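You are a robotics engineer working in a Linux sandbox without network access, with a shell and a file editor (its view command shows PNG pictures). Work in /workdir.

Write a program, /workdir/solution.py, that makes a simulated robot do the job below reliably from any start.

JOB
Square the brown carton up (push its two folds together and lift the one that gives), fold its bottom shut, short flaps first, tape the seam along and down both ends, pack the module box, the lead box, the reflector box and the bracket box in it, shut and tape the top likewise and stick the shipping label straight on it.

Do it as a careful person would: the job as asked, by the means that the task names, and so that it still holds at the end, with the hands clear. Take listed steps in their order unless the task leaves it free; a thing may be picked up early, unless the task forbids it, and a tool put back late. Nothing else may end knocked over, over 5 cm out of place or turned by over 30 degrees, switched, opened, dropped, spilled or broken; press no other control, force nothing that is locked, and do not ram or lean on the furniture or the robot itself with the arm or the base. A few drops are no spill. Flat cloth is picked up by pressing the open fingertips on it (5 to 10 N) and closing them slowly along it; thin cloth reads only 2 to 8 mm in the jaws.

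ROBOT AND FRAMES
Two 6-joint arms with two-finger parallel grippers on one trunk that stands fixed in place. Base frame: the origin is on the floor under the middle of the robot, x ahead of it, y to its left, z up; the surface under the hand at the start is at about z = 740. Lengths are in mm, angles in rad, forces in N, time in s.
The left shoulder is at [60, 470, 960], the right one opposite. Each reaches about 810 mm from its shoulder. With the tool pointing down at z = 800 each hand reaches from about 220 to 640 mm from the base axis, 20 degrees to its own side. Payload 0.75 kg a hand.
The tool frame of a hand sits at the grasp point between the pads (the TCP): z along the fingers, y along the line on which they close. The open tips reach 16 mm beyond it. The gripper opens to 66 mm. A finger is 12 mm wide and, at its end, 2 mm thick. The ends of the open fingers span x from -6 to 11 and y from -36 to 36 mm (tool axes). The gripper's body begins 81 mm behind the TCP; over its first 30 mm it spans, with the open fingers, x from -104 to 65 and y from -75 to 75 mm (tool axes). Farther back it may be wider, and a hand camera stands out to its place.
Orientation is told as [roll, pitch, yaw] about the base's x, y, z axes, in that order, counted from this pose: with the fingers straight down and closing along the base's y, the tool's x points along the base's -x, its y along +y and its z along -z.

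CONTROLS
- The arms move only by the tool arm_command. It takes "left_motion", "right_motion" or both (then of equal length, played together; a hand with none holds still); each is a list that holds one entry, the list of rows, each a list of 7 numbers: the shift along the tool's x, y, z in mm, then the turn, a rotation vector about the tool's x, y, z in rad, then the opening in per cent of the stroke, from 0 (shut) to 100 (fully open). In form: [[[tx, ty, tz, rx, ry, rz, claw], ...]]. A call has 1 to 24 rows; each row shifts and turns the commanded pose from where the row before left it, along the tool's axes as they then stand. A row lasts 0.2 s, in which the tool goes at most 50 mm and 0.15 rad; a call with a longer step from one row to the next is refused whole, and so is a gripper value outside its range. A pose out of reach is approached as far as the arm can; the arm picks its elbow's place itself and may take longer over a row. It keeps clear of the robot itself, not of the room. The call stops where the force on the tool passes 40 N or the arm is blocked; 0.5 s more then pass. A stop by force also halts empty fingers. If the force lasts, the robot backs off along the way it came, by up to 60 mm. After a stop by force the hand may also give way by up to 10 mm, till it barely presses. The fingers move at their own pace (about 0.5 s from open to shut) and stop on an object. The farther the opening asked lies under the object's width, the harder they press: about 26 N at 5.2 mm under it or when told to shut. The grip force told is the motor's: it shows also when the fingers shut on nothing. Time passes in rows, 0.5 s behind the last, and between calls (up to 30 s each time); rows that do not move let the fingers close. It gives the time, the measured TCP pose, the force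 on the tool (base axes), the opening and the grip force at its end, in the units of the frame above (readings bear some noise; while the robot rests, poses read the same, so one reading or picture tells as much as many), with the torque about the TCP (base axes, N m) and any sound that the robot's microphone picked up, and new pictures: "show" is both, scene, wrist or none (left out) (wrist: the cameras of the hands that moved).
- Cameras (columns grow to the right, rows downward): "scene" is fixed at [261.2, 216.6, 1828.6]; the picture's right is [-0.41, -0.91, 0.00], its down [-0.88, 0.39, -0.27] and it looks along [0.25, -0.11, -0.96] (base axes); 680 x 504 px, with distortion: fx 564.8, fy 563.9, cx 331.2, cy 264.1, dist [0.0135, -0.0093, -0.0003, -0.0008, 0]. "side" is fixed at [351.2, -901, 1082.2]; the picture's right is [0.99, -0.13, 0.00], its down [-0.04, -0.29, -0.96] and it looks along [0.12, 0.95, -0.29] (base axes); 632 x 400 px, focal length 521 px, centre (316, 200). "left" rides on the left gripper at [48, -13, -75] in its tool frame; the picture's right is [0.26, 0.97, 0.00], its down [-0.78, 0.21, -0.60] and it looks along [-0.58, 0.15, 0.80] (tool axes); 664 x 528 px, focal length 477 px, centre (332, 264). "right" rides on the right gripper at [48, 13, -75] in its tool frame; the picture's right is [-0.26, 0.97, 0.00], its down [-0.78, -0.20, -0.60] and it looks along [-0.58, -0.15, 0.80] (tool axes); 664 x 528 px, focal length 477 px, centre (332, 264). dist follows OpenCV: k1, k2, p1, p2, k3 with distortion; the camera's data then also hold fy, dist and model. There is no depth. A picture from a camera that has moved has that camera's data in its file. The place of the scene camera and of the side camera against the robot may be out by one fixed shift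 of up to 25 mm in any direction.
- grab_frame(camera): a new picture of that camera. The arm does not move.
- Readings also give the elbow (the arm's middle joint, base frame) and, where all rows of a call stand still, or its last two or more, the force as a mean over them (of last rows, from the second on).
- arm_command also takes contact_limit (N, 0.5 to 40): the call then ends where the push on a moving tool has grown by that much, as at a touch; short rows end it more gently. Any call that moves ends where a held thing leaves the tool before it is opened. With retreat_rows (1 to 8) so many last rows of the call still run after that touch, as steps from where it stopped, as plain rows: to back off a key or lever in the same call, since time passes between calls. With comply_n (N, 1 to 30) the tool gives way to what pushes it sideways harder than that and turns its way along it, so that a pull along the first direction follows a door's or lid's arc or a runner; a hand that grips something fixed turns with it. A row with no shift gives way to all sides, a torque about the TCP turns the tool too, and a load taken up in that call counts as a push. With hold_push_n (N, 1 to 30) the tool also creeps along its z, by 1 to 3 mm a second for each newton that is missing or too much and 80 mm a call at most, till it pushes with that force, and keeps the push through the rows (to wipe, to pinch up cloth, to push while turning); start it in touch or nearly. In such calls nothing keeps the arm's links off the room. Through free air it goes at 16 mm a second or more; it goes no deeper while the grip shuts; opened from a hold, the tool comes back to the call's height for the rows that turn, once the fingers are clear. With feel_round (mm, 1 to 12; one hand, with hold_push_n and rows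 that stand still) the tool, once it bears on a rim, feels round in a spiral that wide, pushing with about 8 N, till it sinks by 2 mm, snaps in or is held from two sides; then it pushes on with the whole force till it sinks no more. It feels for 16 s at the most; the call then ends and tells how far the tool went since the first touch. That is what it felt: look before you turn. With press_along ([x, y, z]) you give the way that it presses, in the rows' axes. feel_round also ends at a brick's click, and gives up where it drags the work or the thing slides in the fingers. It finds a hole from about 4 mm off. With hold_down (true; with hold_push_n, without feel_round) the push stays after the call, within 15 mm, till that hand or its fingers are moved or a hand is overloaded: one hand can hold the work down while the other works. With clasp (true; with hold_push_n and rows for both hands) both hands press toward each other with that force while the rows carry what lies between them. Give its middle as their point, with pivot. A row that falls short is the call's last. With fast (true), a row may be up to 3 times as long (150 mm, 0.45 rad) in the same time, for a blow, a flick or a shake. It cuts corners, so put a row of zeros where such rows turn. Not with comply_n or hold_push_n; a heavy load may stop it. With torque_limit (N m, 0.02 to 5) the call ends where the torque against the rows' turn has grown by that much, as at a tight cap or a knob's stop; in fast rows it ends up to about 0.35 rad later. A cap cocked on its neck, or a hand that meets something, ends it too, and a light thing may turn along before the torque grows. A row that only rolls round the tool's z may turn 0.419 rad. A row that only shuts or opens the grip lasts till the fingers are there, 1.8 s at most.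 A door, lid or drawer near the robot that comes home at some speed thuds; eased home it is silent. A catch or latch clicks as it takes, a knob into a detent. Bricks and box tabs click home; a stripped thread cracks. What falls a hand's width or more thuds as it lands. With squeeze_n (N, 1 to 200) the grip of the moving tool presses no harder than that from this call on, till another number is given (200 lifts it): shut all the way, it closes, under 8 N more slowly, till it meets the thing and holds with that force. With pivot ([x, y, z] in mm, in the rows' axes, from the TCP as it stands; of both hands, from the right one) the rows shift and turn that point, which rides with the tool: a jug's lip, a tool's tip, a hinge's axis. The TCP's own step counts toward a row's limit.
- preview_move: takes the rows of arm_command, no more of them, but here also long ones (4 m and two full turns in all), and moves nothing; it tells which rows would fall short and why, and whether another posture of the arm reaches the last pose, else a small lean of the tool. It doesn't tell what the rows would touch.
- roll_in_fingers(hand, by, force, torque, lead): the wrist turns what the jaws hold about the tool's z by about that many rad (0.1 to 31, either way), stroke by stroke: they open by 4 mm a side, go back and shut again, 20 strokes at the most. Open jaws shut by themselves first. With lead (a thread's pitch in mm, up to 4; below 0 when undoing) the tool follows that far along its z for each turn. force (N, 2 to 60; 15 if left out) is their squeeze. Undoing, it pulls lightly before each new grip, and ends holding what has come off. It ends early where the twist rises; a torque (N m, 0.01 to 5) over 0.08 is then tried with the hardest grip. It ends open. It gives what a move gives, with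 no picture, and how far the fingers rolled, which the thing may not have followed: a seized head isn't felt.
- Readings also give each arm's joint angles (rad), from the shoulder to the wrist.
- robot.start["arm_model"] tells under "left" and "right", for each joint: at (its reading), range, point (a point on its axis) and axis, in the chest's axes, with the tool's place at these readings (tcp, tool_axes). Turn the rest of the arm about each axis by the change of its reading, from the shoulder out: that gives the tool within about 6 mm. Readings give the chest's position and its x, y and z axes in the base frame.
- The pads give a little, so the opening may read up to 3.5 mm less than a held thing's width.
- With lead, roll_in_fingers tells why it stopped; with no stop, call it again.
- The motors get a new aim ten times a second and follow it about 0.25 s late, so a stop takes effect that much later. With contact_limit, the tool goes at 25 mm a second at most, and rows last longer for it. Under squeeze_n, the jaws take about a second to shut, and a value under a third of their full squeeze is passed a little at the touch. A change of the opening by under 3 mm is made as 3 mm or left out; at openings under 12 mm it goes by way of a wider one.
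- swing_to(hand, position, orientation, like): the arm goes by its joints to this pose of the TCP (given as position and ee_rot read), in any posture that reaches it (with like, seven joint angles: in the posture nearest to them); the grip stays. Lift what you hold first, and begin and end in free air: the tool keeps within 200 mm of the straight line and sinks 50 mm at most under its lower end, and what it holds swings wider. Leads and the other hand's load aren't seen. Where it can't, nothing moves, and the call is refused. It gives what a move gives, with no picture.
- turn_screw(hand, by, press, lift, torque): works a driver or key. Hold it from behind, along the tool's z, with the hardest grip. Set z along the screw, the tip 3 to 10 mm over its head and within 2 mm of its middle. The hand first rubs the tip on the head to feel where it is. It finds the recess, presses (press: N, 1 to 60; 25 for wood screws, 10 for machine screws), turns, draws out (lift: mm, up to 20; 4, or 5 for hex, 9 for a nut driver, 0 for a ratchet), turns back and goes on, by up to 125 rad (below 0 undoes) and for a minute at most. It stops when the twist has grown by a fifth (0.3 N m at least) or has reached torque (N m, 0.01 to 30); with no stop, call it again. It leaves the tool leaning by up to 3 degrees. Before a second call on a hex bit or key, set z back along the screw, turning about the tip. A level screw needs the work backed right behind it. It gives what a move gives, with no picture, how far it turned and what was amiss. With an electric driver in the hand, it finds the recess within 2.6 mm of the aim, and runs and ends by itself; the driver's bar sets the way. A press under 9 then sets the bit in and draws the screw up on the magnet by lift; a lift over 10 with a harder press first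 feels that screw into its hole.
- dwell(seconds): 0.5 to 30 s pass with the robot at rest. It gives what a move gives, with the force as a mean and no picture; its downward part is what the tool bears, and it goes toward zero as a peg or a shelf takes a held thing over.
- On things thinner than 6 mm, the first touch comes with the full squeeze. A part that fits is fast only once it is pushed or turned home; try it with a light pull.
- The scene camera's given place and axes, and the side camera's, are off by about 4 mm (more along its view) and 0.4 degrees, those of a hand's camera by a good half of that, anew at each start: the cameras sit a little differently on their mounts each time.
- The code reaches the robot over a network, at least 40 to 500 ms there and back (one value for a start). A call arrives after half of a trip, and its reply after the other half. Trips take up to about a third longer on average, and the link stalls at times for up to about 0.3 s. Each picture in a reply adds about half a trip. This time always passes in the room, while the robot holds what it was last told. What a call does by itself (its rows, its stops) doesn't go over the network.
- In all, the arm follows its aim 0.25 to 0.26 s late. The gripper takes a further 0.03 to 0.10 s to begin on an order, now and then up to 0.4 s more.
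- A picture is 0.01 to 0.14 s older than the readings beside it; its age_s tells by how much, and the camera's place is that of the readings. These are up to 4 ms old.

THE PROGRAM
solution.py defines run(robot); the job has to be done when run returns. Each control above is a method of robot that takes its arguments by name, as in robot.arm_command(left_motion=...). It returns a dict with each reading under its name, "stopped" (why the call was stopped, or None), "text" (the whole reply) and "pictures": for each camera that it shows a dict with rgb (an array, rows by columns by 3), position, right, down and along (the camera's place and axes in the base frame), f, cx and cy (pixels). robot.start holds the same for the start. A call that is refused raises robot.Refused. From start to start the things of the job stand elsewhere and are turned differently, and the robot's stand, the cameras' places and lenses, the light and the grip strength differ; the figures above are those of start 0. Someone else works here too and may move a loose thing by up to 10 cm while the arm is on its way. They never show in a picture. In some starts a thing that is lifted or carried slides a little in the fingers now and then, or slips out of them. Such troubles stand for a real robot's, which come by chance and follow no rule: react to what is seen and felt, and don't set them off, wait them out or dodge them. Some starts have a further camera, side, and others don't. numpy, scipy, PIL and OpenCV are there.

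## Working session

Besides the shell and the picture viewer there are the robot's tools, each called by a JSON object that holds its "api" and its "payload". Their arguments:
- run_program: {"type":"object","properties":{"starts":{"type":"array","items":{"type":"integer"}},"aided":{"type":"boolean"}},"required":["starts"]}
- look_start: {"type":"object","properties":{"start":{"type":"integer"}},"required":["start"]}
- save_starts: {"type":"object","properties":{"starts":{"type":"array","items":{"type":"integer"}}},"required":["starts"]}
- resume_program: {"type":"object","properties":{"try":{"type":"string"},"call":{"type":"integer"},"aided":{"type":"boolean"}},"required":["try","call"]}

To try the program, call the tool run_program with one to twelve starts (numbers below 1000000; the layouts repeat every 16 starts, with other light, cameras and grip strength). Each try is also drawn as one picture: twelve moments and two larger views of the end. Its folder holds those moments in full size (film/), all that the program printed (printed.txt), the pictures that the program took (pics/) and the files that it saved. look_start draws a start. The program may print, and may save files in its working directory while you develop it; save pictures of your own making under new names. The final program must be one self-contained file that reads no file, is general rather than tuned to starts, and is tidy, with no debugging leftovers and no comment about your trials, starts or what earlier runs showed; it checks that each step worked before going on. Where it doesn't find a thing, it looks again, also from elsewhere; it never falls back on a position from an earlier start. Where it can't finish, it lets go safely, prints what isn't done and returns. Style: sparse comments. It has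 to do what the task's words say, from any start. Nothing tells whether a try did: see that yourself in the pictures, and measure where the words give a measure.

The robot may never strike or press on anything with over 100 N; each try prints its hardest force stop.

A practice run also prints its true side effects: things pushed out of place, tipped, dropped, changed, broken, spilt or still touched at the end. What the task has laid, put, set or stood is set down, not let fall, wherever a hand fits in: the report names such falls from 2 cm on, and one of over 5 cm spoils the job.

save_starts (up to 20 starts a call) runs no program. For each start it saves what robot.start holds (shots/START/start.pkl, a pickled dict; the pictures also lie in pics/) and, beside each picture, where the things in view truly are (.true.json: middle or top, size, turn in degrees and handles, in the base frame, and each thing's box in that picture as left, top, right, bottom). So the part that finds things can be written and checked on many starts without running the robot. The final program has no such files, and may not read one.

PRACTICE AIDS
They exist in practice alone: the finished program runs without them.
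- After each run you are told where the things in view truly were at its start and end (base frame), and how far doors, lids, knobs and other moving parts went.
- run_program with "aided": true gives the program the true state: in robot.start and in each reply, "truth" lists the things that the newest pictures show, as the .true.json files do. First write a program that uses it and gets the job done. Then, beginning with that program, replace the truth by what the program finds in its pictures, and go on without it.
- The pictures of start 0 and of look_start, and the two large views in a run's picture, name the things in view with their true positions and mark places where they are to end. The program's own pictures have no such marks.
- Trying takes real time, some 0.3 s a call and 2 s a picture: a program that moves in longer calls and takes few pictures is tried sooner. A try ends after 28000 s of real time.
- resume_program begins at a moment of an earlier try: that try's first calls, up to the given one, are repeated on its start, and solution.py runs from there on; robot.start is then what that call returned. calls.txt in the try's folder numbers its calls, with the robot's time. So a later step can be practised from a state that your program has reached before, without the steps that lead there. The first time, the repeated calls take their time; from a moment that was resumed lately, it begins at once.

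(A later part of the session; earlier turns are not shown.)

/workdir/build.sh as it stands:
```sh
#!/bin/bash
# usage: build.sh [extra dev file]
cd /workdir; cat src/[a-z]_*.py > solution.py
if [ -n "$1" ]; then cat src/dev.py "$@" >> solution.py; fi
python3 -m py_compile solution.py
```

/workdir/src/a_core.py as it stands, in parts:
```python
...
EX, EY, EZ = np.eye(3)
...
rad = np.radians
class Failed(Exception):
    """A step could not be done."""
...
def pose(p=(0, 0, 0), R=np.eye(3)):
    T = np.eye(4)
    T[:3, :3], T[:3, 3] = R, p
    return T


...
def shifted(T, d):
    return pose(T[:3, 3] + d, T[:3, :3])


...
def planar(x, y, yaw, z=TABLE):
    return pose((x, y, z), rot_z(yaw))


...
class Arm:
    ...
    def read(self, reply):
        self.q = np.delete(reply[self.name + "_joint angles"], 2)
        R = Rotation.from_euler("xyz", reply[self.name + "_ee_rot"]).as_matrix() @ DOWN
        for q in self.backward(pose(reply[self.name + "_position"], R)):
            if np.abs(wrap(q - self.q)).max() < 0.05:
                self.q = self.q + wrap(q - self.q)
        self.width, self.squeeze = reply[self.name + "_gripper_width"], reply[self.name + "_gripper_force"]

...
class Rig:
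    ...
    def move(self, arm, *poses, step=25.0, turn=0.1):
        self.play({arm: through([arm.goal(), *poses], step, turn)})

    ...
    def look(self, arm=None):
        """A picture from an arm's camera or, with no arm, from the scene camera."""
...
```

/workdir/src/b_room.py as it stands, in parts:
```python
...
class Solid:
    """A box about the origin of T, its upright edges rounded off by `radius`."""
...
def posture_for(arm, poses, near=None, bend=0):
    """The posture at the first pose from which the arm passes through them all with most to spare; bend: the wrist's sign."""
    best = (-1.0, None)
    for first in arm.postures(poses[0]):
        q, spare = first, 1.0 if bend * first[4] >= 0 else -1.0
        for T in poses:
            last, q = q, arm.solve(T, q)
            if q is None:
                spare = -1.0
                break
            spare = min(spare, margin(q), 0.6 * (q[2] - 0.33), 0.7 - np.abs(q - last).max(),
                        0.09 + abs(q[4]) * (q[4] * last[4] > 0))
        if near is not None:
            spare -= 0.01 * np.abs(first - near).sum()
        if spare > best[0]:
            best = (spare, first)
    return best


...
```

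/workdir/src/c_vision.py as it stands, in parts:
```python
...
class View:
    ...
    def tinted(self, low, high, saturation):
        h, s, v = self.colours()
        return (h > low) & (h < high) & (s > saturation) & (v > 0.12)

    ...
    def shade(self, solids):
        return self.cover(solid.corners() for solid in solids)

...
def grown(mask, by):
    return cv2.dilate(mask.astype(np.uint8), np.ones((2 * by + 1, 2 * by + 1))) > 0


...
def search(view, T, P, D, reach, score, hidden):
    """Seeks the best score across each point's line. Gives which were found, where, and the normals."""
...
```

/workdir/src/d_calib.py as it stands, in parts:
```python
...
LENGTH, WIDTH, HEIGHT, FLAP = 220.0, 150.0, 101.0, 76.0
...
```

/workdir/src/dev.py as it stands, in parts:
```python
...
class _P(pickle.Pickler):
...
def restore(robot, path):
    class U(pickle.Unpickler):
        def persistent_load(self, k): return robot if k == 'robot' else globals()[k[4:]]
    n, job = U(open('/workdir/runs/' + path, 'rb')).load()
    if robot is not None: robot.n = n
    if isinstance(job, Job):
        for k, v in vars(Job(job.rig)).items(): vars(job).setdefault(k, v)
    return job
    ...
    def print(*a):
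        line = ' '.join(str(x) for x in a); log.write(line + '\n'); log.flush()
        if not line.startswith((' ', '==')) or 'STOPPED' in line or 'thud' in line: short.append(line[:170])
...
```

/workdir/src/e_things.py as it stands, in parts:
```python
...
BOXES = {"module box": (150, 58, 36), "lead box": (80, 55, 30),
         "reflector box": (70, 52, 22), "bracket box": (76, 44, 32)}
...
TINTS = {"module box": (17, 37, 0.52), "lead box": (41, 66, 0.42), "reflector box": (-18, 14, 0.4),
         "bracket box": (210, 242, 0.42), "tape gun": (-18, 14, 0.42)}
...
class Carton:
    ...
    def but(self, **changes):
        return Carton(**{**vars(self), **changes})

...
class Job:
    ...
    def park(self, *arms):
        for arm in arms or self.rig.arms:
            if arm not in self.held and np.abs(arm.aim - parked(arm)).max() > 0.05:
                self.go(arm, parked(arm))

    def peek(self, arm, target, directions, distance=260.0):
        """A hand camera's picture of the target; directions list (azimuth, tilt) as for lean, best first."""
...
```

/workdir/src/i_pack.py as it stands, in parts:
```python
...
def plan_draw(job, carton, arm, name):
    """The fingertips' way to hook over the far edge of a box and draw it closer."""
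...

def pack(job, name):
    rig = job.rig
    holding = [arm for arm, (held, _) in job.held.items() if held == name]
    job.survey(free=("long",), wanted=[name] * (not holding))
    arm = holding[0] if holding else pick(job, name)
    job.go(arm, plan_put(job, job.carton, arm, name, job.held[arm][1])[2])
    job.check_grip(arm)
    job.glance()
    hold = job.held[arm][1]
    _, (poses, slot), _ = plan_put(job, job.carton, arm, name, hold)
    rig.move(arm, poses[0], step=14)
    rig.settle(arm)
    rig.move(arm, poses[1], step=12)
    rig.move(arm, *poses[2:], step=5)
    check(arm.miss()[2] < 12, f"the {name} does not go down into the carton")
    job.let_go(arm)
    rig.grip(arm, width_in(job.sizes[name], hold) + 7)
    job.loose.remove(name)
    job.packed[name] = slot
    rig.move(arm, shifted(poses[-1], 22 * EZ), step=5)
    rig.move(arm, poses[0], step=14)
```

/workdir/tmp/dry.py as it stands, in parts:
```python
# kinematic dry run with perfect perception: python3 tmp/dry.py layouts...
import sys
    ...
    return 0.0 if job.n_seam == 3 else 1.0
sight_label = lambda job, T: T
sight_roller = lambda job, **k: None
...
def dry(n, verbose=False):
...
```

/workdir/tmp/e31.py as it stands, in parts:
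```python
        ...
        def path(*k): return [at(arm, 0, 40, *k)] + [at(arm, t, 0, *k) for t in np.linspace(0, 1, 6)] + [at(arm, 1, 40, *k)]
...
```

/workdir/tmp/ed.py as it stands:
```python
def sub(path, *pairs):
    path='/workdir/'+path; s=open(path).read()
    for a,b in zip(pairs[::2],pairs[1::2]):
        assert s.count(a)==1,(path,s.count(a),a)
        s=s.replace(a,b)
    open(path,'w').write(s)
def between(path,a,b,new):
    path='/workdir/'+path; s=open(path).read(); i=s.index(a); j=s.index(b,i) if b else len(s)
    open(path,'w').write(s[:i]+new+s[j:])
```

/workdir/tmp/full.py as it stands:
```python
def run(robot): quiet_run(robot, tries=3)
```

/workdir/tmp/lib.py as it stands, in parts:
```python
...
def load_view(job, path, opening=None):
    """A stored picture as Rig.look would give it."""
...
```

```bash
cd /workdir; cat > tmp/p.py <<'E'
exec(open('/workdir/tmp/ed.py').read())
sub('src/b_room.py','''            spare -= 0.01 * np.abs(first - near).sum()
''','''            way = np.abs(first - near).sum()
            spare = max(spare - 0.01 * way, min(spare - 0.04, 0.0) - 0.001 * way)
''')
sub('src/i_pack.py','''def pack(job, name):
    rig = job.rig
''','''def seen_inside(job, name):
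    """Whether the box shows in the carton's mouth, to the scene camera or else to a hand's."""
    def shows(view):
        mouth = view.shade([Solid(job.carton.top(), (LENGTH - 10, WIDTH - 10, 1))])
        top = view.shade([Solid(job.carton.place @ job.packed[name] @ pose(job.sizes[name] * EZ / 2), job.sizes[name] * (1, 1, 0))])
        return (view.tinted(*TINTS[name]) & mouth & grown(top, int(np.sqrt(top.sum())))).sum() > 0.15 * top.sum()

    job.park()
    return shows(job.rig.look()) or shows(job.peek(job.rig.left, job.carton.top()[:3, 3], [(-45, 0), (-45, 12)], 230))


def pack(job, name):
    rig = job.rig
''','''    job.loose.remove(name)
    job.packed[name] = slot
    rig.move(arm, shifted(poses[-1], 22 * EZ), step=5)
    rig.move(arm, poses[0], step=14)
''','''    job.packed[name] = slot
    rig.move(arm, shifted(poses[-1], 22 * EZ), step=5)
    rig.move(arm, poses[0], step=14)
    if not seen_inside(job, name):
        del job.packed[name]
        raise Failed(f"the {name} is not to be seen in the carton")
    job.loose.remove(name)
''')
sub('tmp/dry.py','sight_label = lambda','seen_inside = lambda *a: True\nsight_label = lambda')
E
python3 tmp/p.py; cat > tmp/t.py <<'E'
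exec(open('/workdir/tmp/why.py').read())
job=restore(None,'106_start20/ck_failed.pkl')
for x,y,az in ((400,-70,-15),(400,-130,-15),(345,-130,-35),(0,-900,0)):
    try: c,P,q=plan_draw(job,job.carton.but(place=planar(x,y,rad(az))),job.rig.left,'lead box'); print(x,y,c,[p[:3,3] for p in P],P[0][:3,2])
    except Failed as e: print(x,y,e)
# seen_inside on stored pictures
import re
for s in (16,17,18,21,28,31):
  out=[]
  for k,name in ((10,'module box'),(12,'lead box'),(13,'reflector box'),(14,'bracket box')):
    job=restore(None,f'106_start{s}/ck_{k}_pack.pkl')
    n=int(re.search(rf'ck_{k}_pack: call (\d+)',open(f'runs/106_start{s}/log.txt').read()).group(1))
    calls=[l.split() for l in open(f'runs/106_start{s}/calls.txt') if 'grab_frame' in l]
    i=sum(int(c[0])<=n for c in calls)
    pics=sorted((p for p in glob.glob(f'runs/106_start{s}/pics/*.png') if not os.path.basename(p).startswith('000')),key=lambda p:int(os.path.basename(p).split('_')[0]))
    view=load_view(job,'/workdir/'+pics[i])
    mouth = view.shade([Solid(job.carton.top(), (LENGTH - 10, WIDTH - 10, 1))])
    r=[]
    for nm in BOXES:
        T=job.packed.get(nm, job.packed[name])
        top = view.shade([Solid(job.carton.place @ T @ pose(job.sizes[nm] * EZ / 2), job.sizes[nm] * (1, 1, 0))])
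        r.append(round((view.tinted(*TINTS[nm]) & mouth & grown(top, int(np.sqrt(top.sum())))).sum()/top.sum(),2))
    out.append((os.path.basename(pics[i])[-9:-4],[float(x) for x in r]))
  print(s,out)
E
python3 tmp/t.py; (python3 tmp/dry.py 0 1 2 3 4 5 6 7 > tmp/d1.txt 2>&1 & python3 tmp/dry.py 8 9 10 11 12 13 14 15 > tmp/d2.txt 2>&1; wait); cat tmp/d1.txt tmp/d2.txt | cut -c1-200
```

```text
400 -70 4.437006773423583 [array([702.8, 128.4, 812.2]), array([702.8, 128.4, 772.2]), array([615.2, 149.1, 772.2]), array([620. , 147.9, 822.2])] [ 0.8 -0.2 -0.6]
400 -130 4.437006773423583 [array([702.8, 128.4, 812.2]), array([702.8, 128.4, 772.2]), array([615.2, 149.1, 772.2]), array([620. , 147.9, 822.2])] [ 0.8 -0.2 -0.6]
345 -130 4.437006773423583 [array([702.8, 128.4, 812.2]), array([702.8, 128.4, 772.2]), array([615.2, 149.1, 772.2]), array([620. , 147.9, 822.2])] [ 0.8 -0.2 -0.6]
0 -900 4.437006773423583 [array([702.8, 128.4, 812.2]), array([702.8, 128.4, 772.2]), array([615.2, 149.1, 772.2]), array([620. , 147.9, 822.2])] [ 0.8 -0.2 -0.6]
16 [('scene', [0.73, 0.0, 0.0, 0.0]), ('scene', [0.61, 0.65, 0.0, 0.0]), ('scene', [0.66, 0.04, 0.62, 0.0]), ('scene', [0.58, 0.02, 0.17, 0.54])]
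17 [('scene', [0.63, 0.0, 0.0, 0.0]), ('scene', [0.59, 0.65, 0.0, 0.0]), ('scene', [0.63, 0.05, 0.61, 0.0]), ('scene', [0.6, 0.02, 0.13, 0.53])]
18 [('scene', [0.65, 0.0, 0.0, 0.0]), ('scene', [0.65, 0.62, 0.0, 0.0]), ('scene', [0.67, 0.09, 0.63, 0.0]), ('scene', [0.64, 0.1, 0.13, 0.54])]
21 [('scene', [0.64, 0.0, 0.0, 0.0]), ('scene', [0.63, 0.63, 0.0, 0.0]), ('scene', [0.67, 0.03, 0.63, 0.0]), ('scene', [0.64, 0.02, 0.18, 0.58])]
28 [('scene', [0.84, 0.0, 0.0, 0.0]), ('scene', [0.69, 0.65, 0.0, 0.0]), ('scene', [0.76, 0.0, 0.62, 0.0]), ('scene', [0.66, 0.01, 0.15, 0.62])]
31 [('scene', [0.67, 0.0, 0.0, 0.0]), ('scene', [0.57, 0.71, 0.0, 0.0]), ('scene', [0.62, 0.05, 0.63, 0.0]), ('scene', [0.53, 0.04, 0.17, 0.68])]
   (slide gun) [ 500. -300.    0.]
   (slide gun) [ 470. -245.   14.]
0 ok 559 calls [387. -10.] az -36 103 th 90 short 88 long 90 {'mod': array([ 0., 44.]), 'lea': array([  0., -36.]), 'ref': array([  0., -30.]), 'bra': array([  0., -30.])}
1 ok 519 calls [397. -10.] az -36 103 th 90 short 88 long 90 {'mod': array([ 0., 44.]), 'lea': array([  0., -36.]), 'ref': array([  0., -30.]), 'bra': array([  0., -30.])}
2 ok 536 calls [399. -10.] az -36 103 th 90 short 88 long 90 {'mod': array([ 0., 44.]), 'lea': array([  0., -36.]), 'ref': array([  0., -30.]), 'bra': array([  0., -30.])}
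3 ok 533 calls [399. -10.] az -36 103 th 90 short 88 long 90 {'mod': array([ 0., 44.]), 'lea': array([  0., -36.]), 'ref': array([  0., -30.]), 'bra': array([  0., -30.])}
   (draw near) lead box
   (draw near) lead box
4 ok 573 calls [403. -10.] az -36 103 th 90 short 88 long 90 {'mod': array([ 0., 44.]), 'lea': array([  0., -36.]), 'ref': array([  0., -30.]), 'bra': array([  0., -30.])}
   (aside) lead box [480. 560. -24.]
5 ok 563 calls [363. -10.] az -28 103 th 90 short 88 long 90 {'mod': array([ 0., 44.]), 'lea': array([  0., -36.]), 'ref': array([  0., -30.]), 'bra': array([  0., -30.])}
6 ok 554 calls [399. -10.] az -36 103 th 90 short 88 long 90 {'mod': array([ 0., 44.]), 'lea': array([  0., -36.]), 'ref': array([  0., -30.]), 'bra': array([  0., -30.])}
7 ok 511 calls [381. -10.] az -28 103 th 90 short 88 long 90 {'mod': array([ 0., 44.]), 'lea': array([  0., -36.]), 'ref': array([  0., -30.]), 'bra': array([  0., -30.])}
   (aside) lead box [418. 400.  91.]
8 ok 599 calls [391. -10.] az -36 103 th 90 short 88 long 90 {'mod': array([ 0., 44.]), 'lea': array([  0., -36.]), 'ref': array([  0., -30.]), 'bra': array([  0., -30.])}
9 ok 540 calls [399. -10.] az -36 103 th 90 short 88 long 90 {'mod': array([ 0., 44.]), 'lea': array([  0., -36.]), 'ref': array([  0., -30.]), 'bra': array([  0., -30.])}
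   (slide gun) [ 440. -420.    0.]
   (slide gun) [ 413. -384.   -3.]
10 ok 579 calls [399. -10.] az -36 103 th 90 short 88 long 90 {'mod': array([ 0., 44.]), 'lea': array([  0., -36.]), 'ref': array([  0., -30.]), 'bra': array([  0., -30.])}
11 ok 541 calls [401. -10.] az -36 103 th 90 short 88 long 90 {'mod': array([ 0., 44.]), 'lea': array([  0., -36.]), 'ref': array([  0., -30.]), 'bra': array([  0., -30.])}
12 ok 537 calls [397. -10.] az -36 103 th 90 short 88 long 90 {'mod': array([ 0., 44.]), 'lea': array([  0., -36.]), 'ref': array([  0., -30.]), 'bra': array([  0., -30.])}
13 ok 557 calls [399. -10.] az -36 103 th 90 short 88 long 90 {'mod': array([ 0., 44.]), 'lea': array([  0., -36.]), 'ref': array([  0., -30.]), 'bra': array([  0., -30.])}
14 ok 534 calls [397. -10.] az -36 103 th 90 short 88 long 90 {'mod': array([ 0., 44.]), 'lea': array([  0., -36.]), 'ref': array([  0., -30.]), 'bra': array([  0., -30.])}
15 ok 537 calls [399. -10.] az -36 103 th 90 short 88 long 90 {'mod': array([ 0., 44.]), 'lea': array([  0., -36.]), 'ref': array([  0., -30.]), 'bra': array([  0., -30.])}
```

```bash
cd /workdir; cat > tmp/p.py <<'E'
exec(open('/workdir/tmp/ed.py').read())
sub('src/i_pack.py','''def pack(job, name):
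    rig = job.rig
''','''def put_in(job, name):
    rig = job.rig
''','''    if not seen_inside(job, name):
''','''

def pack(job, name):
    if name not in job.packed:
        put_in(job, name)
    if not seen_inside(job, name):
''')
E
python3 tmp/p.py; ./build.sh tmp/full.py
```

```text
(no output)
```

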